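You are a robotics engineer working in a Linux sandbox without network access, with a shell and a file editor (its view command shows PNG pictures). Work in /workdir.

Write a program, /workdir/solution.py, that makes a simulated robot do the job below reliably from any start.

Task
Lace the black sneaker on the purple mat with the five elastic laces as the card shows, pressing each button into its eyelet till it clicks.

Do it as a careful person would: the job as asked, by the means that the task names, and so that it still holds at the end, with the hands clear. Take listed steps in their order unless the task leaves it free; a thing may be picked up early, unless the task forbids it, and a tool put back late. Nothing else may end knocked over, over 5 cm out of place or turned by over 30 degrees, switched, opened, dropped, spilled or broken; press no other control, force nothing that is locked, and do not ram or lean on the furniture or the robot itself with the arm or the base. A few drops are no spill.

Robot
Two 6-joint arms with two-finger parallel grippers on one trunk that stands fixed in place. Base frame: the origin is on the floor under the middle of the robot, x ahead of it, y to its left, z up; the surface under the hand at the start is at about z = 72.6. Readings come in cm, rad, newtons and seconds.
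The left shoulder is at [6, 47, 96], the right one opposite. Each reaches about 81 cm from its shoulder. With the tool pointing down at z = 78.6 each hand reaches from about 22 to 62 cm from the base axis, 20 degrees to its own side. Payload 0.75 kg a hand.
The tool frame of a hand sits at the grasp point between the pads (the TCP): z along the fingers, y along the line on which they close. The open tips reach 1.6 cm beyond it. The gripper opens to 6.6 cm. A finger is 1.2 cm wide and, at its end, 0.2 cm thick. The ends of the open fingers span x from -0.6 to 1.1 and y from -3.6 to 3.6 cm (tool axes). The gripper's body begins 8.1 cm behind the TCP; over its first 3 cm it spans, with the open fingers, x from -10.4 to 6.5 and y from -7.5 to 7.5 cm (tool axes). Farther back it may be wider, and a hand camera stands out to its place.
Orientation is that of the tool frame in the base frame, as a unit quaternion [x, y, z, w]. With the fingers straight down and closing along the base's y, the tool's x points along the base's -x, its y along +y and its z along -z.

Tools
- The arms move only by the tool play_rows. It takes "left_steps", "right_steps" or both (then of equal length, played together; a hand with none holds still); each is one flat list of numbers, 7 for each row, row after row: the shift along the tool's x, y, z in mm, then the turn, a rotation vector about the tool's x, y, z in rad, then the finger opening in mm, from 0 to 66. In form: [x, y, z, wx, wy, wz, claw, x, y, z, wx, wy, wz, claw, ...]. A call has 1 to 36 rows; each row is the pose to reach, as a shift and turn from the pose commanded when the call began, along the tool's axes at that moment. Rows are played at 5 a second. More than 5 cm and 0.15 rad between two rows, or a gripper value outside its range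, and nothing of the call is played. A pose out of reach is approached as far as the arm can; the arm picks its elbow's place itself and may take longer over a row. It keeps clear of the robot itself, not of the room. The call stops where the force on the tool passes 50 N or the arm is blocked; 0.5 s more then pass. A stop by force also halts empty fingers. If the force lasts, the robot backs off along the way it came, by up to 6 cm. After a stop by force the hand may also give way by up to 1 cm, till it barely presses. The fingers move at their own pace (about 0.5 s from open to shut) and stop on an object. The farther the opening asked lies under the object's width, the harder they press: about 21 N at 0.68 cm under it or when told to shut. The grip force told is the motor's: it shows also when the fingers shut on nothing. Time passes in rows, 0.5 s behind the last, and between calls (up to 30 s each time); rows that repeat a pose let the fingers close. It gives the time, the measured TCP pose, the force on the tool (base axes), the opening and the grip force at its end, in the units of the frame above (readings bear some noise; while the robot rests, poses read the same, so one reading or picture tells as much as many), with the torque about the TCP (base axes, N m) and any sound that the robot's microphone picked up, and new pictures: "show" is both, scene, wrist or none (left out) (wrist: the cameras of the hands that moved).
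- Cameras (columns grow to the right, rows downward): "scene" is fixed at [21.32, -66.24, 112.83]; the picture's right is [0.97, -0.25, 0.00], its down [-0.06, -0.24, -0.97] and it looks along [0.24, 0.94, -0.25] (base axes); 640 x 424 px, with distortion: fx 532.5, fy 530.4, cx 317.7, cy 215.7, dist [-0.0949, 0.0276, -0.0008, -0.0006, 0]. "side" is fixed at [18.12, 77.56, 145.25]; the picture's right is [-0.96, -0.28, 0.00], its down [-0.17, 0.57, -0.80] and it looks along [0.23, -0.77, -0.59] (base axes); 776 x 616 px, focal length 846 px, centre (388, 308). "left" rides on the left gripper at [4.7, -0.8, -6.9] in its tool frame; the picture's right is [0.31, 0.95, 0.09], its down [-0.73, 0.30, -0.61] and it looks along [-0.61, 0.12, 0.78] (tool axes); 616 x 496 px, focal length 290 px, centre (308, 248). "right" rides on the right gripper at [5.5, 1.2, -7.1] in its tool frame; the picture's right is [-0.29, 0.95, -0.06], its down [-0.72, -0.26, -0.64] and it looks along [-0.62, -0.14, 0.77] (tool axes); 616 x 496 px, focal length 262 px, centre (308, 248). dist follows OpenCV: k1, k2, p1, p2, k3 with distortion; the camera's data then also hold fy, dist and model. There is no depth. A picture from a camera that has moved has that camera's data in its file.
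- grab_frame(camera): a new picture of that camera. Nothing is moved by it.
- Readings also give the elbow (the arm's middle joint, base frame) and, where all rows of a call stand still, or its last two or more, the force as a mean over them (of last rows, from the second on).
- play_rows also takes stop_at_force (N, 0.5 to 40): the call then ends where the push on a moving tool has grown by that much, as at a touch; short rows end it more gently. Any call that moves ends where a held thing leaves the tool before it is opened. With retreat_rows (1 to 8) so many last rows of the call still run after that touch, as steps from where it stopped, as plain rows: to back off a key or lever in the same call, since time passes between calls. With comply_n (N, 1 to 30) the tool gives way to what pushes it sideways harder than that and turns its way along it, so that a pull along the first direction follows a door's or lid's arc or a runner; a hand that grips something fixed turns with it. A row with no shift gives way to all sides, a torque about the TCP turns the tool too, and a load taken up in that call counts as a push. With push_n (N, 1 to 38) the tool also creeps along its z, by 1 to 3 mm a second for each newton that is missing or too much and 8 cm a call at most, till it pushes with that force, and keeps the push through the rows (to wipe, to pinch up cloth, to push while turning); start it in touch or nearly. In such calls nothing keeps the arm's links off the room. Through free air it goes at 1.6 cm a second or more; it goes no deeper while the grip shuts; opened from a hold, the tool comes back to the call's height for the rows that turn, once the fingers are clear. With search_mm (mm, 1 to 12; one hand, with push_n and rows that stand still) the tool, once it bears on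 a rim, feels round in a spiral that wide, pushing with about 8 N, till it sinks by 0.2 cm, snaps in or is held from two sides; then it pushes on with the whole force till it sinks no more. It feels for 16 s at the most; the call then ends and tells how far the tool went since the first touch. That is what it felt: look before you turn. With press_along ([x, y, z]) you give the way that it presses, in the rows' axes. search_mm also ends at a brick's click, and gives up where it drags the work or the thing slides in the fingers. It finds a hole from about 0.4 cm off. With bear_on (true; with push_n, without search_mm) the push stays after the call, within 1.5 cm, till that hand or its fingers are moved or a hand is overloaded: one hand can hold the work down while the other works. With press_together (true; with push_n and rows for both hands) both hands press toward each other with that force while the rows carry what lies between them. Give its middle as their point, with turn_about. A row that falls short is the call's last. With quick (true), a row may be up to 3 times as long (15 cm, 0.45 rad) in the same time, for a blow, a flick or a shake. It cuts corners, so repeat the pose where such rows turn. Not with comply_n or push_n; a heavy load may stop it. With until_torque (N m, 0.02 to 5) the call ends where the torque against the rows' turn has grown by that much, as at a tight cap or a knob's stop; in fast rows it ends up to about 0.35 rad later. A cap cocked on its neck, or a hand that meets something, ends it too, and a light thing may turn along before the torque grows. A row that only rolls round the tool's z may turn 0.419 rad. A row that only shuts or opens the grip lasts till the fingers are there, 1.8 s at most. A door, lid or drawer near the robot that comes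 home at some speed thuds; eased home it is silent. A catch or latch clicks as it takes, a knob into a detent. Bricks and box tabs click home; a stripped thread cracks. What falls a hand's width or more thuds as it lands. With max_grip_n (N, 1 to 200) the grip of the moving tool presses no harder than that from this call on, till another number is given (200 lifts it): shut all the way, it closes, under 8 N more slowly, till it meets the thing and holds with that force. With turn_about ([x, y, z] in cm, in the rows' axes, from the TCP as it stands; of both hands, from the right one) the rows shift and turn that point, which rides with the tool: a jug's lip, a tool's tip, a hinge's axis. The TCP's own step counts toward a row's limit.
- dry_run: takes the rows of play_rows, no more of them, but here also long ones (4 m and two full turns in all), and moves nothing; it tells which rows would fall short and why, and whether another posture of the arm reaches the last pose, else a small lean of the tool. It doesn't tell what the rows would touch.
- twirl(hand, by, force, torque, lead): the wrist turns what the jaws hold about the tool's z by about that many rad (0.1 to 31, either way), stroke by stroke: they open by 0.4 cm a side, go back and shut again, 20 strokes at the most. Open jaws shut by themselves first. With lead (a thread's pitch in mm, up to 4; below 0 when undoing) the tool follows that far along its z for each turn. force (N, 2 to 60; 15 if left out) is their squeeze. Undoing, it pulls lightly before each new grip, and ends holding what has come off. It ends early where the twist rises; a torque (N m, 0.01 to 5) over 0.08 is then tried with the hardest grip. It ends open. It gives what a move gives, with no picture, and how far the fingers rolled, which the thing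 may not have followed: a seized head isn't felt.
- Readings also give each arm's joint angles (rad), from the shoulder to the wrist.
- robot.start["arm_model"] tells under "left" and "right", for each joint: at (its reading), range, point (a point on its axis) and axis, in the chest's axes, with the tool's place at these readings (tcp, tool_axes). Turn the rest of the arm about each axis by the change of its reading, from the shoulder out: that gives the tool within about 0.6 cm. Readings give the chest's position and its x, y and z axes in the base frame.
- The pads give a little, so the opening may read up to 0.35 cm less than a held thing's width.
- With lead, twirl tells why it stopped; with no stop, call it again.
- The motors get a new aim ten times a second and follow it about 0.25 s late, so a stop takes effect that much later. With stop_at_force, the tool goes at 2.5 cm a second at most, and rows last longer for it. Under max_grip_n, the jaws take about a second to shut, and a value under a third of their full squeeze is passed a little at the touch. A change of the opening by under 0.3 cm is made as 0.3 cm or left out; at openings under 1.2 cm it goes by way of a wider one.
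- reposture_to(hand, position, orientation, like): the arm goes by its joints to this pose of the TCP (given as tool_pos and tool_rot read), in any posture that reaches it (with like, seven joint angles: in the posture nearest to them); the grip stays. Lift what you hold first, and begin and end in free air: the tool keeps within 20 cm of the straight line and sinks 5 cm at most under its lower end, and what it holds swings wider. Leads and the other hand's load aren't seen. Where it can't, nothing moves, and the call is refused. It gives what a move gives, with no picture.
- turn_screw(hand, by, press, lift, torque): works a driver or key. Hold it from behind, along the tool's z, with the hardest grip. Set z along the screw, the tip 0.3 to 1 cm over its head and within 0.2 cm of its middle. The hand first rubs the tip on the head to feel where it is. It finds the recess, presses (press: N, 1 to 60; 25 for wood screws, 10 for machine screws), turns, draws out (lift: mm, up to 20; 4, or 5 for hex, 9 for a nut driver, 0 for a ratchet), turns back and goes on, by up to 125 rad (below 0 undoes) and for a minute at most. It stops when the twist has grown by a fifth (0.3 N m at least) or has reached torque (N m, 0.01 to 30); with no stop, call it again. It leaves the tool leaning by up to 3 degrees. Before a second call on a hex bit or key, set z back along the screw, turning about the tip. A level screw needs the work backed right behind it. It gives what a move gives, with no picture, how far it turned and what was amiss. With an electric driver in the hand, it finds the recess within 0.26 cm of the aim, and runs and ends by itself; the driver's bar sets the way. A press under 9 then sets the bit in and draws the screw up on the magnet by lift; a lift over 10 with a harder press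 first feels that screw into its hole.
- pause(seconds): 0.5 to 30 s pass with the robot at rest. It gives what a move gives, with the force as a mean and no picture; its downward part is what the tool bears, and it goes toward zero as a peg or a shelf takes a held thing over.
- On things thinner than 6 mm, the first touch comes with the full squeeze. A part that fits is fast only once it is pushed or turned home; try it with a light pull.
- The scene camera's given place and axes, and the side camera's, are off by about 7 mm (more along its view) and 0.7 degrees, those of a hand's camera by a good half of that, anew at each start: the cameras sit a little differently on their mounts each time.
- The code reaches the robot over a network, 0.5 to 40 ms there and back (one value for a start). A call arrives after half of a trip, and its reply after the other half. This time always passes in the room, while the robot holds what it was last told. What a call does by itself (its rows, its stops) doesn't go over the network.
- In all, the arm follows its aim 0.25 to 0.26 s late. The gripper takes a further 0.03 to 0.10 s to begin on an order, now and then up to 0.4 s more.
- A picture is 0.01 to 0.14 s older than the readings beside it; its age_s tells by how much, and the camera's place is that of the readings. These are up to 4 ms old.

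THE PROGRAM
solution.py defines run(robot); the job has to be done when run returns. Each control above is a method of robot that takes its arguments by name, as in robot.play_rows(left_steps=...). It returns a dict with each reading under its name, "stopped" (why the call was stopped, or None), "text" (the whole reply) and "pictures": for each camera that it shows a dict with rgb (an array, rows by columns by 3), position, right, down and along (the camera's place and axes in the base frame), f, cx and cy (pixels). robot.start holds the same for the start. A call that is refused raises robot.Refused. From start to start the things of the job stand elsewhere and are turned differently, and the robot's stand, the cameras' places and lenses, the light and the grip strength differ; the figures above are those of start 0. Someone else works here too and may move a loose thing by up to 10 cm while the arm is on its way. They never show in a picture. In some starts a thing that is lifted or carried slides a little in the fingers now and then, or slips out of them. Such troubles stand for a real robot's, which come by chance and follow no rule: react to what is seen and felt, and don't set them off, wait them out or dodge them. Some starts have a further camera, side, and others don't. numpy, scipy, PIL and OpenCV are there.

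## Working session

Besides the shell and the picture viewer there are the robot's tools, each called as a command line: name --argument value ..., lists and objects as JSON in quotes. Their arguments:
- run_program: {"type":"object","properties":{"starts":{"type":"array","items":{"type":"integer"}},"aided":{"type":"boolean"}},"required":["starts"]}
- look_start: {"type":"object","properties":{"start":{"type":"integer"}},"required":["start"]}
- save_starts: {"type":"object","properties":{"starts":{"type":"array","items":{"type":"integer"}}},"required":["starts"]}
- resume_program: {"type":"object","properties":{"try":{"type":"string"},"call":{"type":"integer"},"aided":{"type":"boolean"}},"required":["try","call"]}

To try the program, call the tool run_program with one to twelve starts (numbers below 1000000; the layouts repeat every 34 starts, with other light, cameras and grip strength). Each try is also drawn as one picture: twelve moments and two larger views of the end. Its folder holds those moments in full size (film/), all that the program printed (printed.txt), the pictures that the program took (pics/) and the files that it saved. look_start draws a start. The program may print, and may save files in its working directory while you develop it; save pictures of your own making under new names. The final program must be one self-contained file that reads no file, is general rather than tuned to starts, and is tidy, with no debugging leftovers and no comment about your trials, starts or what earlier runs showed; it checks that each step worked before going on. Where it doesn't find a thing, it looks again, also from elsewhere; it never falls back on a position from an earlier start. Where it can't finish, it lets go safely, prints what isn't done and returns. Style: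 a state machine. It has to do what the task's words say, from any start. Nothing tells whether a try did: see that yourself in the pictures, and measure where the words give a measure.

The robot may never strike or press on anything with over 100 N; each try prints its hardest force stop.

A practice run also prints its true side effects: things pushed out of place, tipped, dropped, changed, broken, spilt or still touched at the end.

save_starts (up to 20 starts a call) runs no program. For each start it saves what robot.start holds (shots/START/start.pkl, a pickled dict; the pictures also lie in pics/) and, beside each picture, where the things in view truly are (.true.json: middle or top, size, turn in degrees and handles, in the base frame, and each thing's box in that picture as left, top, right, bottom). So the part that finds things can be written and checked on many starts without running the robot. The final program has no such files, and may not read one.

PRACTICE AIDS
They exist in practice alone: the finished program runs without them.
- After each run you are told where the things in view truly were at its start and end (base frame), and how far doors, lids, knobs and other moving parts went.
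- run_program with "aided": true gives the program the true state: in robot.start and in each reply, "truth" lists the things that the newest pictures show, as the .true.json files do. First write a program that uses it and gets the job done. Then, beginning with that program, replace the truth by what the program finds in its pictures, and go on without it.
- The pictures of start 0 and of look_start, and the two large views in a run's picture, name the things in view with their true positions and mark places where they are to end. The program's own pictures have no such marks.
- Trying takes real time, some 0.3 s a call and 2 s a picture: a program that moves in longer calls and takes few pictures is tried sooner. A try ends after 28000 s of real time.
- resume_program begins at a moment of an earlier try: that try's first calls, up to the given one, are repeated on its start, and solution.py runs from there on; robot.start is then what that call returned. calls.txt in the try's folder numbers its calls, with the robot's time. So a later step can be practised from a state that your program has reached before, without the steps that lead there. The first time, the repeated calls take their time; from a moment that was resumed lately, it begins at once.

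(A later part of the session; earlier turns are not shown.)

```bash
cd /workdir && ls -la . src tools && cat src/10_geometry.py src/20_arm.py
```

```text
.:
total 80
drwxr-xr-x  9 agent agent  4096 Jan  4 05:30 .
drwxr-xr-x 22 root  root   4096 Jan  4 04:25 ..
drwxr-xr-x  2 agent agent  4096 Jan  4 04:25 pics
drwxr-xr-x 19 agent agent  4096 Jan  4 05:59 runs
drwxr-xr-x 36 agent agent  4096 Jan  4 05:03 shots
-rw-r--r--  1 agent agent 44480 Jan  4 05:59 solution.py
drwxr-xr-x  2 agent agent  4096 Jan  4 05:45 src
drwxr-xr-x  3 agent agent  4096 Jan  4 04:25 start0
drwxr-xr-x  2 agent agent  4096 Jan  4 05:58 tools
drwxr-xr-x  2 agent agent  4096 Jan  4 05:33 view

src:
total 56
drwxr-xr-x 2 agent agent  4096 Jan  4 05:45 .
drwxr-xr-x 9 agent agent  4096 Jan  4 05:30 ..
-rw-r--r-- 1 agent agent  2406 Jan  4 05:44 10_geometry.py
-rw-r--r-- 1 agent agent 11646 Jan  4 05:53 20_arm.py
-rw-r--r-- 1 agent agent 11081 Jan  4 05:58 30_vision.py
-rw-r--r-- 1 agent agent 10346 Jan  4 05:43 40_find.py
-rw-r--r-- 1 agent agent  5602 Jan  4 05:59 50_exp.py

tools:
total 136
drwxr-xr-x 2 agent agent 4096 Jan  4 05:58 .
drwxr-xr-x 9 agent agent 4096 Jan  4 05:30 ..
-rw-r--r-- 1 agent agent 4728 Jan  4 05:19 ba.py
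-rw-r--r-- 1 agent agent 3175 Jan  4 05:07 base.py
-rw-r--r-- 1 agent agent  633 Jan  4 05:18 data.py
-rw-r--r-- 1 agent agent 1292 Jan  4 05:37 dbg.py
-rw-r--r-- 1 agent agent  882 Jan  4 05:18 det0.py
-rw-r--r-- 1 agent agent 1522 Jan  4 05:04 e1.py
-rw-r--r-- 1 agent agent 1004 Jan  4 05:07 e2.py
-rw-r--r-- 1 agent agent 1357 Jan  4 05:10 e3.py
-rw-r--r-- 1 agent agent 1952 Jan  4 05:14 e4.py
-rw-r--r-- 1 agent agent  672 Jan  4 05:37 e5.py
-rw-r--r-- 1 agent agent 2107 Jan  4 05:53 e6.py
-rw-r--r-- 1 agent agent  671 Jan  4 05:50 e7.py
-rw-r--r-- 1 agent agent 4914 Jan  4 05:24 fing.py
-rw-r--r-- 1 agent agent 1242 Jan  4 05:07 kin.py
-rw-r--r-- 1 agent agent 1255 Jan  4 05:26 lag.py
-rw-r--r-- 1 agent agent  216 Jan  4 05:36 lib.py
-rwxr-xr-x 1 agent agent  206 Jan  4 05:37 mk.sh
-rw-r--r-- 1 agent agent  729 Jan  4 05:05 mont.py
-rw-r--r-- 1 agent agent 1231 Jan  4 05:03 overview.py
-rw-r--r-- 1 agent agent 1288 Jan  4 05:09 plot.py
-rw-r--r-- 1 agent agent 1241 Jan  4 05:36 reach.py
-rw-r--r-- 1 agent agent 1615 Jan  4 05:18 rings.py
-rw-r--r-- 1 agent agent 1701 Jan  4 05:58 show.py
-rw-r--r-- 1 agent agent  783 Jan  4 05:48 t1.py
-rw-r--r-- 1 agent agent  316 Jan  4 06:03 t2.py
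-rw-r--r-- 1 agent agent  414 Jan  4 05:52 t3.py
-rw-r--r-- 1 agent agent  622 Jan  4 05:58 t4.py
-rw-r--r-- 1 agent agent  513 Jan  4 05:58 t_cal.py
-rw-r--r-- 1 agent agent 1355 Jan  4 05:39 t_col.py
-rw-r--r-- 1 agent agent 1083 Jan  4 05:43 t_find.py
import copy
import itertools

import cv2
import numpy as np
from scipy.ndimage import map_coordinates
from scipy.spatial.transform import Rotation

UP = np.array([0.0, 0.0, 1.0])


# ---------------------------------------------------------------- geometry (cm, rad)

def unit(v):
    v = np.asarray(v, float)
    return v / np.linalg.norm(v, axis=-1, keepdims=True)


def spin(vector):
    return Rotation.from_rotvec(vector).as_matrix()


def spin_of(matrix):
    return Rotation.from_matrix(matrix).as_rotvec()


def about_z(angle):
    c, s = np.cos(angle), np.sin(angle)
    return np.array([[c, -s, 0], [s, c, 0], [0, 0, 1.0]])


def about_y(angle):
    c, s = np.cos(angle), np.sin(angle)
    return np.array([[c, 0, s], [0, 1.0, 0], [-s, 0, c]])


def frame(axes=None, origin=(0, 0, 0)):
    pose = np.eye(4)
    if axes is not None:
        pose[:3, :3] = axes
    pose[:3, 3] = origin
    return pose


def axes_along(z, x_near=None):
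    """Axes whose z is given and whose x lies as near as it can to x_near."""
    z = unit(z)
    x = np.eye(3)[np.argmin(abs(z))] if x_near is None else np.asarray(x_near, float)
    x = unit(x - z * (x @ z))
    return np.column_stack([x, np.cross(z, x), z])


def inverse(pose):
    return frame(pose[:3, :3].T, -pose[:3, :3].T @ pose[:3, 3])


def carry(pose, points):
    return np.asarray(points, float) @ pose[:3, :3].T + pose[:3, 3]


def carry_all(poses, points):
    return points @ poses[:, :3, :3].transpose(0, 2, 1) + poses[:, None, :3, 3]


def shifted(pose, shift):
    return frame(pose[:3, :3], pose[:3, 3] + shift)


def between(a, b, part):
    turn = spin(part * spin_of(a[:3, :3].T @ b[:3, :3]))
    return frame(a[:3, :3] @ turn, a[:3, 3] + part * (b[:3, 3] - a[:3, 3]))


def offset(a, b):
    """Shift and turn that lead from pose a to pose b, in the outer axes."""
    return np.r_[b[:3, 3] - a[:3, 3], spin_of(b[:3, :3] @ a[:3, :3].T)]


def angle_between(a, b):
    return np.arccos(np.clip(unit(a) @ unit(b), -1, 1))


def turn_onto(a, b):
    """The smallest turn that takes direction a to direction b."""
    axis = np.cross(unit(a), unit(b))
    return spin(axis / max(np.linalg.norm(axis), 1e-9) * angle_between(a, b))


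def heading(azimuth, tilt):
    """A direction that leans by tilt from straight down, toward azimuth."""
    return np.array([np.sin(tilt) * np.cos(azimuth), np.sin(tilt) * np.sin(azimuth), -np.cos(tilt)])


# ---------------------------------------------------------------- the arms

UPPER_ARM, ELBOW_BEND, FOREARM, HAND = 30.585, 0.1960, 30.0, 19.97
JOINT_LOW = np.array([-3.0, -1.78, 0.10, -2.98, -1.78, -2.98])
JOINT_HIGH = np.array([3.0, 1.20, 3.05, 2.98, 2.14, 2.98])
LAG_DOUBT = np.array([1, 8, 5, 3, 3, 2, 1, 5, 3, 1.5, 2, 1]) / 1000


class Chain:
    """Kinematics of one arm. Its six joints are counted so that both arms turn the same way."""

    def __init__(self, shoulder, mirrored):
        self.shoulder = np.array(shoulder, float)
        self.signs = np.array([-1, 1, 1, -1, 1, -1]) if mirrored else np.ones(6)

    def from_reading(self, angles):
        return np.delete(np.array(angles, float), 2) * self.signs

    def to_reading(self, q):
        return [float(a) for a in np.insert(q * self.signs, 2, 0.0)]

    def forward(self, q):
        waist = about_z(q[0])
        fore = waist @ about_y(q[1] + q[2])
        wrist = self.shoulder + UPPER_ARM * (waist @ about_y(q[1] + ELBOW_BEND))[:, 2] + FOREARM * fore[:, 2]
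        axes = fore @ about_z(q[3]) @ about_y(q[4]) @ about_z(q[5])
        return frame(axes, wrist + HAND * axes[:, 2])

    def jacobian(self, q):
        here = self.forward(q)
        return np.column_stack([offset(here, self.forward(q + 1e-5 * e)) / 1e-5 for e in np.eye(6)])

    def place_wrist(self, wrist):
        """The first three joints for a place of the wrist; None beyond reach."""
        w = wrist - self.shoulder
        cosine = (w @ w - UPPER_ARM ** 2 - FOREARM ** 2) / (2 * UPPER_ARM * FOREARM)
        if abs(cosine) > 1:
            return None
        fold = np.arccos(cosine)
        lean = np.arctan2(np.hypot(w[0], w[1]), w[2]) - np.arctan2(FOREARM * np.sin(fold), UPPER_ARM + FOREARM * cosine)
        return np.array([np.arctan2(w[1], w[0]), lean - ELBOW_BEND, fold + ELBOW_BEND])

    def postures(self, pose):
        """The joint angles within their ranges that give this pose."""
        arm = self.place_wrist(pose[:3, 3] - HAND * pose[:3, 2])
        if arm is None:
            return []
        m = (about_z(arm[0]) @ about_y(arm[1] + arm[2])).T @ pose[:3, :3]
        found = []
        for s in (1, -1):
            q = np.r_[arm, np.arctan2(s * m[1, 2], s * m[0, 2]), s * np.arccos(np.clip(m[2, 2], -1, 1)),
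                      np.arctan2(s * m[2, 1], -s * m[2, 0])]
            if np.all(q > JOINT_LOW) and np.all(q < JOINT_HIGH):
                found.append(q)
        return found

    def follow(self, q, pose, point=(0, 0, 0), stiff=0.3):
        """Joints near q that put a point of the tool where it is in pose, and its axes about so."""
        grip = frame(None, point)
        weight = np.array([1, 1, 1, 6, 6, 6.0])
        start = q
        for _ in range(8):
            here = self.forward(q)
            jac = self.jacobian(q)
            jac[:3] += np.cross(jac[3:].T, here[:3, :3] @ np.asarray(point, float)).T
            a = np.vstack([weight[:, None] * jac, stiff * np.eye(6)])
            b = np.r_[weight * offset(here @ grip, pose @ grip), stiff * (start - q)]
            step = np.linalg.lstsq(a, b, rcond=None)[0]
            q = np.clip(q + step * min(1.0, 0.3 / max(abs(step).max(), 1e-9)), JOINT_LOW, JOINT_HIGH)
            if abs(step).max() < 2e-4:
                break
        return q


class Hand:
    """What is known of one arm: its readings, its last command, its camera and its load."""

    def __init__(self, name, start):
        self.name = name
        shoulder = np.array(start['chest position']) + start['arm_model'][name]['point'][1]
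        self.chain = Chain(shoulder, name == 'left')
        self.read(start)
        self.command = self.pose
        self.opening = min(6.6, self.gap)
        self.lag_fix, self.lag_doubt = np.zeros(12), np.diag(LAG_DOUBT ** 2)
        self.camera_fix = np.eye(4)
        self.view = None
        self.held = None

    def read(self, reply):
        name = self.name
        if name + '_tool_pos' in reply:
            self.pose = frame(Rotation.from_quat(reply[name + '_tool_rot']).as_matrix(), reply[name + '_tool_pos'])
            self.q = self.chain.from_reading(reply[name + '_joint angles'])
            self.gap = reply[name + '_finger_gap']
            self.force = np.array(reply[name + '_contact_force'])

    def lag(self, q, way):
        """How far each joint rests behind its command; way is from -1 (it falls) to 1 (it rises)."""
        load = np.sin(q[1] + ELBOW_BEND) + 0.6 * np.sin(q[1] + q[2])
        middle = np.array([0, -0.005 - 0.03 * max(load - 1, -0.15), 0.001, 0, 0, 0])
        half = np.array([0.0025, 0.004 + 0.012 * load, 0.008, 0.0035, 0.0045, 0.002])
        return middle + self.lag_fix[:6] + way * (half + self.lag_fix[6:])

    def commands(self, path):
        """The joint commands that make the arm go along path in spite of its friction."""
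        steps = np.diff([self.q, *path], axis=0)
        ways = np.clip(steps / 0.002, -1, 1)
        return [q + self.lag(q, way) for q, way in zip(path, ways)], ways[-1]

    def learn_lag(self, before, goal, way):
        """After a free move, fit the lag to what the joints did (a Kalman filter)."""
        change = min(1.0, 0.02 + 1.2 * np.linalg.norm((goal - before)[1:3]) + 0.3 * np.linalg.norm((goal - before)[3:]))
        self.lag_doubt += change * (0.5 * np.diag(LAG_DOUBT ** 2) - 0.5 * self.lag_doubt)
        jac = self.chain.jacobian(self.q)
        moved = abs(self.q - before) > 0.0025
        driven = moved | (abs(way) == 1)
        effect = jac @ np.hstack([np.diag(driven * 1.0), np.diag(way * driven)])
        noise = np.diag([0.035 ** 2] * 3 + [0.004 ** 2] * 3) + (jac * np.where(driven, 0, 0.0015 ** 2)) @ jac.T
        gain = self.lag_doubt @ effect.T @ np.linalg.inv(effect @ self.lag_doubt @ effect.T + noise)
        self.lag_fix += gain @ jac @ np.clip(goal - self.q, -0.02, 0.02)
        self.lag_doubt -= gain @ effect @ self.lag_doubt


class Blocked(Exception):
    """A move did not end as planned."""


class Rig:
    """Both arms, moved along paths of joint angles."""

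    def __init__(self, robot):
        self.robot = robot
        self.left, self.right = Hand('left', robot.start), Hand('right', robot.start)
        self.hands = (self.left, self.right)
        self.take(robot.start)

    def take(self, reply):
        for hand in self.hands:
            hand.read(reply)
            picture = (reply.get('pictures') or {}).get(hand.name)
            if picture is not None:
                hand.view = View(picture, hand)
        return reply

    def look(self, hand):
        self.take(self.robot.grab_frame(camera=hand.name))
        return hand.view

    def play(self, poses, **options):
        """One call: commanded poses, row by row, for each hand in poses."""
        for hand, rows in poses.items():
            back = inverse(hand.command)
            steps = [np.r_[10 * (back @ p)[:3, 3], spin_of((back @ p)[:3, :3]), 10 * hand.opening] for p in rows]
            options[hand.name + '_steps'] = [float(x) for x in np.concatenate(steps)]
        reply = self.take(self.robot.play_rows(**options))
        for hand, rows in poses.items():
            hand.command = rows[-1]
        return reply

    def move(self, paths, rest=1, look=False, free=True):
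        """Take the hands along their paths, which are equally long."""
        before = {hand: hand.q for hand in paths}
        rows, ways = {}, {}
        for hand, path in paths.items():
            commands, ways[hand] = hand.commands(path)
            rows[hand] = [hand.command] + [hand.chain.forward(q) for q in commands]
        fine = {hand: [] for hand in paths}
        for k in range(len(next(iter(paths.values())))):
            gaps = np.array([offset(r[k], r[k + 1]) for r in rows.values()])
            parts = 1 + int(max(np.linalg.norm(gaps[:, :3], axis=1).max() / 4.5, np.linalg.norm(gaps[:, 3:], axis=1).max() / 0.14))
            for hand, r in rows.items():
                fine[hand] += [between(r[k], r[k + 1], (i + 1) / parts) for i in range(parts)]
        for r in fine.values():
            r += [r[-1]] * rest
        count = len(next(iter(fine.values())))
        for first in range(0, count, 36):
            show = 'wrist' if look and first + 36 >= count else 'none'
            reply = self.play({hand: r[first:first + 36] for hand, r in fine.items()}, show=show)
            if reply['stopped']:
                raise Blocked(reply['stopped'])
        for hand, path in paths.items():
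            if free:
                hand.learn_lag(before[hand], path[-1], ways[hand])
        return reply

    def line(self, hand, poses, pace=2.0, point=(0, 0, 0), q=None):
        """Joints along straight lines through poses, pace cm a row."""
        q = hand.q if q is None else q
        here, path = hand.chain.forward(q), []
        for pose in poses:
            gap = offset(here, pose)
            count = 1 + int(max(np.linalg.norm(gap[:3]) / pace, np.linalg.norm(gap[3:]) / 0.1))
            for k in range(count):
                q = hand.chain.follow(q, between(here, pose, (k + 1) / count), point)
                path.append(q)
            here = pose
        return path

    def go(self, hand, *poses, pace=2.0, **options):
        return self.move({hand: self.line(hand, poses, pace)}, **options)

    def swing(self, hand, goal, **options):
        """Go to a posture by the joints, with the tool point on a straight line."""
        return self.move({hand: swing_path(hand.chain, hand.q, goal)}, **options)

    def nudge(self, hand, shift, point=(0, 0, 0), turn=(0, 0, 0), **options):
        """A small exact shift of a point of the tool, mostly by the joints that stick least."""
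        jac = hand.chain.jacobian(hand.q)
        jac[:3] += np.cross(jac[3:].T, hand.pose[:3, :3] @ np.asarray(point, float)).T
        weight = np.array([1, 1, 1, 3, 3, 3.0])
        a = np.vstack([weight[:, None] * jac, np.diag([2, 3, 3, 1, 1, 1.0])])
        step = np.linalg.lstsq(a, np.r_[weight * np.r_[shift, turn], np.zeros(6)], rcond=None)[0]
        count = 1 + int(np.linalg.norm(shift) / 0.6)
        return self.move({hand: [hand.q + step * (k + 1) / count for k in range(count)]}, rest=0, **options)

    def grip(self, hand, opening, look=False, rows=2):
        hand.opening = opening
        return self.play({hand: [hand.command] * rows}, show='wrist' if look else 'none')

    def anchor(self, hand, q):
        """Go to a posture in free air by an absolute command, which makes the command known again."""
        pose = hand.chain.forward(q)
        self.take(self.robot.reposture_to(hand=hand.name, position=[float(x) for x in pose[:3, 3]],
                                          orientation=[float(x) for x in Rotation.from_matrix(pose[:3, :3]).as_quat()],
                                          like=hand.chain.to_reading(q)))
        hand.command = pose


def swing_path(chain, start, goal, count=None):
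    """Joints that turn the wrist evenly from start to goal while the tool point goes straight."""
    a, b = chain.forward(start)[:3, 3], chain.forward(goal)[:3, 3]
    count = count or 1 + int(max(np.linalg.norm(b - a) / 2.5, abs(goal - start)[3:].sum() / 0.16))
    path = []
    for part in np.arange(1, count + 1) / count:
        q = start + part * (goal - start)
        for _ in range(4):
            miss = a + part * (b - a) - chain.forward(q)[:3, 3]
            jac = chain.jacobian(q)[:3, :5] * [1, 1, 1, 0.3, 0.3]
            q[:5] += [1, 1, 1, 0.3, 0.3] * (jac.T @ np.linalg.solve(jac @ jac.T + 2 * np.eye(3), miss))
            q = np.clip(q, JOINT_LOW, JOINT_HIGH)
        path.append(q)
    return path
```

```bash
cd /workdir && cat src/30_vision.py src/40_find.py
```

```text
# ---------------------------------------------------------------- shapes

def turned(profile, count=24):
    """Points of a body that is round about z, from (radius, height) pairs."""
    a = np.linspace(0, 2 * np.pi, count, endpoint=False)
    return np.array([[r * np.cos(t), r * np.sin(t), z] for r, z in profile for t in a])


def finger_corners(gap, side, length):
    """The wedge at a finger's end, in the tool frame."""
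    return np.array([[x, side * (gap / 2 + y), TIP_Z - back] for back in (0, length)
                     for x in (-0.08 - 0.36 * back, 0.91 + 0.20 * back) for y in (0.097 * back, 0.16 + 0.44 * back)])


TIP_X, TIP_Z = 0.415, 1.48

# A button's frame sits in the middle of its head; z points along the stud.
HEAD_RADIUS, HEAD_HALF, STUD = 0.55, 0.6, 0.7
HEAD = turned([(0.36, -0.60), (0.49, -0.545), (0.55, -0.41), (0.55, 0.6)], 32)

# Middles and outward axes of the eyelets' faces: the left row from the toe up, then the right row.
# The shoe's frame has x toward the heel and z up.
EYELETS = np.array([[-5.447, 2.115, 1.998], [-3.605, 2.312, 2.538], [-1.673, 2.427, 3.146], [0.160, 2.479, 3.701],
                    [2.157, 2.587, 4.135], [-5.411, -1.896, 1.979], [-3.475, -2.086, 2.544], [-1.692, -2.200, 3.077],
                    [0.133, -2.250, 3.585], [2.127, -2.314, 4.024]])
EYELET_AXES = unit([[-0.180, 0.136, 0.974], [-0.176, 0.192, 0.965], [-0.153, 0.296, 0.943], [-0.128, 0.445, 0.886],
                    [-0.110, 0.553, 0.826], [-0.157, -0.175, 0.972], [-0.147, -0.258, 0.955], [-0.118, -0.376, 0.919],
                    [-0.086, -0.553, 0.828], [-0.104, -0.645, 0.757]])
HOLE = turned([(0.265, HEAD_HALF)])

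# The block's frame lies in the middle of its buttons' heads, with x along its row of slots and z up.
SLOTS = 3.5 * np.arange(-2, 3)
SPAN = {'white': 4.2, 'orange': 5.1, 'blue': 5.43}

# Mixes of red, green and blue in which a button is brighter than whatever lies around it.
TINTS = {'blue': [-1.0, 0.7, 0.3], 'orange': [1.0, -1.2, -0.2]}


# ---------------------------------------------------------------- pictures

class View:
    """A hand camera's picture, placed by the arm's readings."""

    def __init__(self, picture, hand):
        self.rgb = picture['rgb']
        self.f, self.centre = picture['f'], np.array([picture['cx'], picture['cy']])
        self.gap = hand.gap
        axes = Rotation.from_matrix(np.column_stack([picture['right'], picture['down'], picture['along']])).as_matrix()
        self.mount = inverse(hand.pose) @ frame(axes, picture['position'])
        self.layers = {}
        self.place(hand.pose, hand.camera_fix)

    def place(self, tool, camera_fix):
        self.tool, self.camera_fix = tool, camera_fix
        self.pose = tool @ camera_fix @ self.mount
        self.eye = self.pose[:3, 3]
        return self

    def in_hand(self, camera_fix=None):
        """The same picture, placed in the tool's frame."""
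        return copy.copy(self).place(np.eye(4), self.camera_fix if camera_fix is None else camera_fix)

    def layer(self, name):
        if name not in self.layers:
            rgb = self.rgb.astype(np.float32)
            if name in TINTS:
                image = rgb @ np.float32(TINTS[name])
            else:
                image = {'white': rgb.min(axis=2), 'dark': -rgb.max(axis=2), 'hole': -rgb.mean(axis=2)}[name]
            self.layers[name] = cv2.GaussianBlur(image, (0, 0), 0.7)
        return self.layers[name]

    def depth(self, points):
        return (np.asarray(points) - self.eye) @ self.pose[:3, 2]

    def project(self, points):
        p = (np.asarray(points) - self.eye) @ self.pose[:3, :3]
        return p[..., :2] / np.maximum(p[..., 2:], 0.5) * self.f + self.centre

    def ray(self, uv):
        uv = (np.asarray(uv, float) - self.centre) / self.f
        return unit(np.concatenate([uv, np.ones_like(uv[..., :1])], axis=-1) @ self.pose[:3, :3].T)

    def at_height(self, uv, z):
        ray = self.ray(uv)
        return self.eye + ray * ((z - self.eye[2]) / np.minimum(ray[..., 2], -0.05))[..., None]

    def sample(self, name, uv, outside=None):
        mode = {'mode': 'nearest'} if outside is None else {'cval': outside}
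        return map_coordinates(self.layer(name), [uv[..., 1], uv[..., 0]], order=1, **mode)

    def inside(self, points, margin=3):
        uv = self.project(points)
        size = np.array(self.rgb.shape[1::-1])
        return (self.depth(points) > 2) & np.all((uv > margin) & (uv < size - 1 - margin), axis=-1)

    def clear(self, points, margin=0.06):
        """Which points are in the picture and not behind the hand's own fingers."""
        back = inverse(self.tool)
        eye, ends = carry(back, self.eye), carry(back, points)
        seen = self.inside(points)
        for side in (-1, 1):
            walls = np.array([[0, 0, 1], [1, 0, 0.20], [-1, 0, 0.36], [0, -side, -0.097], [0, side, 0.44]])
            limits = walls @ [0, side * self.gap / 2, TIP_Z] + np.array([0, 0.91, 0.08, 0, 0.16]) + margin
            rate = (ends - eye) @ walls.T
            part = (limits - walls @ eye) / np.where(abs(rate) < 1e-9, 1e-9, rate)
            enter = np.where(rate < 0, part, 0).max(axis=-1)
            leave = np.where(rate >= 0, part, 1).min(axis=-1)
            seen &= enter >= np.minimum(leave, 1)
        return seen

    def outline(self, points, spacing=2.5):
        """Points along the outline of a convex body, and the outward directions there in the picture."""
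        uv = self.project(points)
        hull = cv2.convexHull(uv.astype(np.float32), returnPoints=False).ravel()
        hull = np.r_[hull, hull[0]]
        edges = np.diff(uv[hull], axis=0)
        run = np.r_[0, np.cumsum(np.linalg.norm(edges, axis=1) + 1e-9)]
        count = int(np.clip(run[-1] / spacing, 12, 160))
        at = (np.arange(count) + 0.5) / count * run[-1]
        k = np.searchsorted(run, at) - 1
        part = ((at - run[k]) / np.diff(run)[k])[:, None]
        depth = self.depth(points)[:, None]
        part = part * depth[hull[k]] / (part * depth[hull[k]] + (1 - part) * depth[hull[k + 1]])
        rim = points[hull[k]] + part * (points[hull[k + 1]] - points[hull[k]])
        normals = unit(edges[k][:, ::-1] * [1, -1] + 1e-9)
        return rim, normals * np.sign(((self.project(rim) - uv.mean(axis=0)) * normals).sum(axis=1))[:, None]

    def edges(self, name, uv, normals, reach):
        """Along each normal, where the layer falls most steeply, and by how much."""
        along = np.arange(-reach - 1, reach + 1.01, 0.25)
        values = self.sample(name, uv[:, None] + along[:, None] * normals[:, None])
        fall = values[:, :-8] - values[:, 8:]
        best = fall.argmax(axis=1)
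        k = np.clip(best, 1, fall.shape[1] - 2)
        a, b, c = (fall[np.arange(len(uv)), k + i] for i in (-1, 0, 1))
        place = along[k + 4] + 0.125 * np.clip((a - c) / np.minimum(a - 2 * b + c, -1e-6), -1, 1)
        return place, np.where(best == k, b, 0.0)


class Fit:
    """A pose fitted to outlines, with its information matrix and how well each part was seen."""

    def __init__(self, pose, information, support, counts):
        self.pose, self.information, self.support, self.counts = pose, information, support, counts

    def spread(self, point, across=None):
        """Standard deviation of a point of the body, leaving out the direction across."""
        jac = np.hstack([np.eye(3), np.cross(np.eye(3), np.asarray(point, float)).T])
        if across is not None:
            jac = (np.eye(3) - np.outer(across, across)) @ jac
        return np.sqrt(np.trace(jac @ np.linalg.solve(self.information, jac.T)))


def fit_outlines(parts, guess, sigma, reaches, expected=None, mask=None):
    """Move a rigid body till its outlines lie on the edges in the pictures.

    parts: (view, layer, points of a convex part in the body's frame); sigma: how far the body may
    lie from expected, along and about its own axes; mask(view, points): which points can be seen.
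    """
    pose, expected = guess, guess if expected is None else expected
    prior = np.diag(1 / np.asarray(sigma, float) ** 2)
    for reach in reaches:
        information, support, counts = prior.copy(), [], []
        error = inverse(pose) @ expected
        pull = prior @ np.r_[error[:3, 3], spin_of(error[:3, :3])]
        for view, layer, points in parts:
            rim, normals = view.outline(carry(pose, points))
            seen = view.clear(rim) if mask is None else mask(view, rim)
            rim, normals = rim[seen], normals[seen]
            counts.append(len(rim))
            if len(rim) < 4:
                support.append(0.0)
                continue
            uv = view.project(rim)
            place, fall = view.edges(layer, uv, normals, reach)
            good = fall > max(4.0, 0.25 * np.percentile(fall, 75))
            weight = good / (1 + (place / (0.3 * reach)) ** 2) / 0.6 ** 2
            support.append(float(np.mean(good & (abs(place) < 1.0))))
            slope = np.column_stack([((view.project(rim + 0.01 * axis) - uv) * normals).sum(axis=1) / 0.01
                                     for axis in pose[:3, :3].T])
            jac = np.hstack([slope, np.cross(carry(inverse(pose), rim), slope)])
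            information += (jac.T * weight) @ jac
            pull += (jac.T * weight) @ place
        step = np.linalg.solve(information, pull)
        pose = pose @ frame(spin(step[3:]), step[:3])
    return Fit(pose, information, np.array(support), np.array(counts))


def find_camera_fix(views):
    """From pictures of the open fingers: how the camera truly sits on the hand, and how well that fits."""
    views = [view.in_hand(np.eye(4)) for view in views]
    eye = views[0].eye
    start = frame(None, eye)
    parts = [(view, 'dark', finger_corners(view.gap, side, 3.2) - eye) for view in views for side in (-1, 1)]
    axes = axes_along([TIP_X, 0, TIP_Z] - eye)
    ticks = np.arange(-1.3, 1.31, 0.1)
    across = np.array(list(itertools.product(ticks, ticks))) @ axes[:, :2].T
    found = []
    for depth in np.arange(-2.0, 2.01, 0.2):
        total = np.zeros(len(across))
        for view, layer, points in parts:
            rim, normals = view.outline(points + eye + depth * axes[:, 2], 5.0)
            keep = rim[:, 2] - depth * axes[2, 2] > TIP_Z - 2.4
            uv = view.project(rim[keep] + across[:, None])
            fall = view.sample(layer, uv - 2.5 * normals[keep]) - view.sample(layer, uv + 2.5 * normals[keep])
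            total += np.tanh(fall / 50).mean(axis=1)
        found.append((total.max(), shifted(start, depth * axes[:, 2] + across[total.argmax()])))
    fits = []
    for _, pose in sorted(found, key=lambda f: -f[0])[:6]:
        def near_tip(view, points, lift=pose[2, 3] - eye[2]):
            return view.inside(points) & (points[..., 2] - lift > TIP_Z - 2.4)
        fits.append(fit_outlines(parts, pose, [0.6] * 3 + [0.007] * 3, (4, 3, 2, 2, 2), start, near_tip))
    fit = max(fits, key=lambda f: f.support.mean())
    return inverse(fit.pose @ inverse(start)), min(fit.support[0::2].max(), fit.support[1::2].max())


# ---------------------------------------------------------------- finding things

# How a band on the block differs from the wood beside it, in log red, green and blue.
BAND_ON_WOOD = {'white': [0.07, 0.27, 0.55], 'orange': [0.02, -0.33, -0.9], 'blue': [-1.05, -0.3, 0.45]}


def search_block(view, middle, radius, slots, azimuths, cell=0.175):
    """Where the block lies around middle: its frame, the match from 0 to 1 and the colour in each slot.

    slots: for each slot the colours that it may hold, with None for an empty one.
    """
    ticks = np.arange(-radius - 10, radius + 10, cell)
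    ground = middle + np.stack(np.meshgrid(ticks, ticks, [0.0]), axis=-1)[:, :, 0]
    uv = view.project(ground).astype(np.float32)
    plan = cv2.remap(np.log(view.rgb.astype(np.float32) + 12), uv[..., 0], uv[..., 1], cv2.INTER_LINEAR)
    plan[~view.clear(ground)] = 0
    bright = np.log(np.percentile(view.rgb[..., 0], 90) + 12)
    length, flank, half = round(4.2 / cell), round(1.4 / cell), (len(ticks) - 1) / 2
    within = np.hypot(ticks, ticks[:, None]) < radius
    best = (-1.0, None, None)
    for azimuth in azimuths:
        turn = cv2.getRotationMatrix2D((half, half), np.degrees(azimuth), 1)
        strips = cv2.blur(cv2.warpAffine(plan, turn, plan.shape[:2]), (2, length))
        red, green, blue = np.moveaxis(strips, -1, 0)
        not_wood = (4 * np.maximum(0.3 - (red - blue), 0) + 4 * np.maximum(0.1 - (green - blue), 0)
                    + 2 * np.maximum(bright - 0.6 - red, 0))
        match = {}
        for colour in set().union(*slots):
            sides = []
            for way in (flank, -flank):
                change = strips - np.roll(strips, way, axis=1)
                if colour is None:
                    value = 0.45 - np.linalg.norm(change, axis=-1)
                else:
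                    sign = np.float32(BAND_ON_WOOD[colour])
                    part = change @ sign / (sign @ sign)
                    value = np.minimum(part, 1) - np.linalg.norm(change - part[..., None] * sign, axis=-1) / np.linalg.norm(sign)
                sides.append(value - np.roll(not_wood, way, axis=1))
            match[colour] = cv2.blur(cv2.dilate(np.maximum(np.minimum(*sides), 0), np.ones((1, 5))), (3, 1))
        values = [np.array([np.roll(match[c], -round(x / cell), axis=1) for c in colours]) for x, colours in zip(SLOTS, slots)]
        total = sum(v.max(axis=0) for v in values) * within / len(slots)
        row, column = np.unravel_index(total.argmax(), total.shape)
        if total[row, column] > best[0]:
            spot = middle + np.r_[(cv2.invertAffineTransform(turn) @ [column, row, 1] - half) * cell, 0]
            best = (total[row, column], frame(about_z(azimuth), spot),
                    [colours[v[:, row, column].argmax()] for v, colours in zip(values, slots)])
    return best[1], best[0], best[2]


def stand(slot, colour, end):
    """The frame of a button in the block, in the block's frame; end is 1 on the left and -1 on the right."""
    return frame(axes_along(-UP, [0, 1, 0]), [SLOTS[slot], end * SPAN[colour] / 2, 0])


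def fit_block(views, guess, colours, taken, sigma, loose):
    """The pose of the block from the outlines of its buttons and holes; also which of them were seen well."""
    marks = [(view, slot, end) for view in views for slot in range(len(SLOTS)) for end in (1, -1)]
    parts = [(view, 'hole' if slot in taken else colours[slot], carry(stand(slot, colours[slot], end), HOLE if slot in taken else HEAD))
             for view, slot, end in marks]
    pose = guess
    if loose:
        pose = climb(outline_score(parts, pose, 0.25), pose, np.minimum(sigma, loose * np.array([1, 1, 1.5, 0.06, 0.06, 0.1])))
    fit = fit_outlines(parts, pose, sigma, (3, 3, 2, 2), guess)
    fit.seen = [(slot, end) for (view, slot, end), support in zip(marks, fit.support) if view is views[-1] and support > 0.5]
    return fit


def climb(score, pose, sigma, rounds=5, count=400):
    """Search near pose for the best score, by ever closer random tries along and about its axes."""
    random = np.random.default_rng(0)
    sigma = np.asarray(sigma, float)
    mean, spread = np.zeros(6), sigma
    for _ in range(rounds):
        tries = mean + spread * random.standard_normal((count, 6))
        poses = np.tile(np.eye(4), (count, 1, 1))
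        poses[:, :3, :3], poses[:, :3, 3] = spin(tries[:, 3:]), tries[:, :3]
        values = score(pose @ poses) - 0.004 * ((tries / sigma) ** 2).sum(axis=1)
        best = tries[np.argsort(-values)[:count // 20]]
        mean, spread = best.mean(axis=0), 1.2 * best.std(axis=0) + 0.03 * sigma
    return pose @ frame(spin(mean[3:]), mean[:3])


def outline_score(parts, pose, width, mask=None):
    """A function that tells for poses near pose how well the parts' outlines lie on edges."""
    rims = []
    for view, layer, points in parts:
        rim, normals = view.outline(carry(pose, points), 4.0)
        seen = view.clear(rim) if mask is None else mask(view, rim)
        pixels = max(1.2, width * view.f / view.depth(rim).mean())
        rims.append((view, layer, carry(inverse(pose), rim[seen]), pixels * normals[seen]))
    count = max(1, sum(len(r[2]) for r in rims))

    def score(poses):
        total = np.zeros(len(poses))
        for view, layer, rim, outward in rims:
            uv = view.project(carry_all(poses, rim))
            total += np.tanh((view.sample(layer, uv - outward) - view.sample(layer, uv + outward)) / 60).sum(axis=1)
        return total / count
    return score


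def find_rings(view):
    """Places in the picture of dark discs inside a bright rim."""
    grey = cv2.resize(view.rgb.min(axis=2), None, fx=2, fy=2, interpolation=cv2.INTER_CUBIC)
    grey = cv2.GaussianBlur(grey, (0, 0), 0.8)
    seen = []
    for level in np.geomspace(30, 230, 18):
        contours, tree = cv2.findContours((grey > level).astype(np.uint8), cv2.RETR_CCOMP, cv2.CHAIN_APPROX_NONE)
        for k, contour in enumerate(contours):
            if tree[0, k, 3] >= 0 and 8 <= len(contour) <= 200:
                m = cv2.moments(contour)
                box = np.sqrt(max(m['mu20'] * m['mu02'] - m['mu11'] ** 2, 0))
                if m['m00'] > 6 and m['m00'] ** 2 > 0.96 * 4 * np.pi * box > 5 * (m['mu20'] + m['mu02']):
                    seen.append([m['m10'] / m['m00'] / 2 - 0.25, m['m01'] / m['m00'] / 2 - 0.25])
    seen = np.reshape(seen, (-1, 2))
    return seen[(np.linalg.norm(seen[:, None] - seen, axis=-1) < 1.2).sum(axis=1) >= 3]


def seat(k):
    """The frame of a button that sits in eyelet k, in the shoe's frame; its x points to the toe."""
    return frame(axes_along(-EYELET_AXES[k], [-1, 0, 0]), EYELETS[k] + HEAD_HALF * EYELET_AXES[k])


def shoe_marks(view, pose, laced):
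    """The eyelets that face the camera and the buttons in the shoe, as (eyelet, layer, points)."""
    marks = []
    for k in range(len(EYELETS)):
        facing = unit(carry(inverse(pose), view.eye) - EYELETS[k]) @ EYELET_AXES[k]
        if k in laced and facing > 0:
            marks.append((k, laced[k], carry(seat(k), HEAD)))
        elif facing > 0.3:
            marks.append((k, 'hole', carry(seat(k), HOLE)))
    return marks


def search_shoe(view, guess, laced, reach, turn):
    """Poses of the shoe near guess at which its eyelets and buttons meet rings and colours."""
    scale = view.f / max(view.depth(carry(guess, EYELETS)).mean(), 8.0)
    free = np.full(view.rgb.shape[:2], 255, np.uint8)
    rings = np.round(find_rings(view)).astype(int).clip(0, np.array(free.shape[::-1]) - 1)
    free[rings[:, 1], rings[:, 0]] = 0
    view.layers['ring'] = np.exp(-(cv2.distanceTransform(free, cv2.DIST_L2, 5) / (0.45 * scale)) ** 2)
    for colour in set(laced.values()):
        tinted = np.clip(view.layer(colour) / 25 - (4 if colour == 'white' else 0.6), 0, 1)
        view.layers['spot ' + colour] = (cv2.GaussianBlur(tinted, (0, 0), 0.3 * scale)
                                         - 0.7 * cv2.GaussianBlur(tinted, (0, 0), 1.0 * scale)) * 1.5
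    spots = [('spot ' + laced[k], seat(k)[:3, 3]) if k in laced else ('ring', EYELETS[k]) for k in range(len(EYELETS))]

    def score(poses):
        return sum(view.sample(layer, view.project(carry_all(poses, point[None])), 0.0)[:, 0] for layer, point in spots) / len(spots)

    ticks = np.arange(-reach, reach + 0.01, 0.45)
    shifts = np.array(list(itertools.product(ticks, ticks, (-1.0, 0, 1.0) if reach > 3 else (0,))))
    middle = frame(None, EYELETS.mean(axis=0))
    found = []
    for angle in np.arange(-turn, turn + 0.001, 0.1):
        poses = np.tile(guess @ middle @ frame(about_z(angle)) @ inverse(middle), (len(shifts), 1, 1))
        poses[:, :3, 3] += shifts
        values = score(poses)
        found += [(values[k], poses[k]) for k in np.argsort(-values)[:12]]
    picks = []
    for _, pose in sorted(found, key=lambda f: -f[0]):
        apart = [np.linalg.norm(view.project(carry(pose, EYELETS)) - view.project(carry(p, EYELETS)), axis=1).mean() for p in picks]
        if len(picks) < 4 and min(apart, default=np.inf) > scale:
            picks.append(pose)
    return [climb(lambda poses: score(poses @ inverse(middle)), pose @ middle, [0.4, 0.4, 0.8, 0.03, 0.03, 0.05]) @ inverse(middle)
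            for pose in picks]


def fit_shoe(views, guess, laced, sigma, loose=0.15, mask=None):
    """The pose of the shoe from the outlines of its eyelets and buttons; also which of them were seen well."""
    middle = frame(None, EYELETS.mean(axis=0))
    marks = [(view, *mark) for view in views for mark in shoe_marks(view, guess, laced)]
    parts = [(view, layer, points - middle[:3, 3]) for view, _, layer, points in marks]
    pose = guess @ middle
    if loose:
        pose = climb(outline_score(parts, pose, 0.12, mask), pose, np.minimum(sigma, loose * np.array([1, 1, 1.5, 0.1, 0.1, 0.1])))
    fit = fit_outlines(parts, pose, sigma, (2.5, 2, 1.5, 1.5), guess @ middle, mask)
    fit.pose = fit.pose @ inverse(middle)
    fit.seen = sorted({k for (view, k, _, _), support in zip(marks, fit.support) if view is views[-1] and support > 0.6})
    return fit


def find_shoe(view, guess, laced, reach, turn, mask=None):
    fits = [fit_shoe([view], pose, laced, [1, 1, 1, 0.06, 0.06, 0.1], mask=mask) for pose in search_shoe(view, guess, laced, reach, turn)]
    return max(fits, key=lambda fit: fit.support.sum())
```

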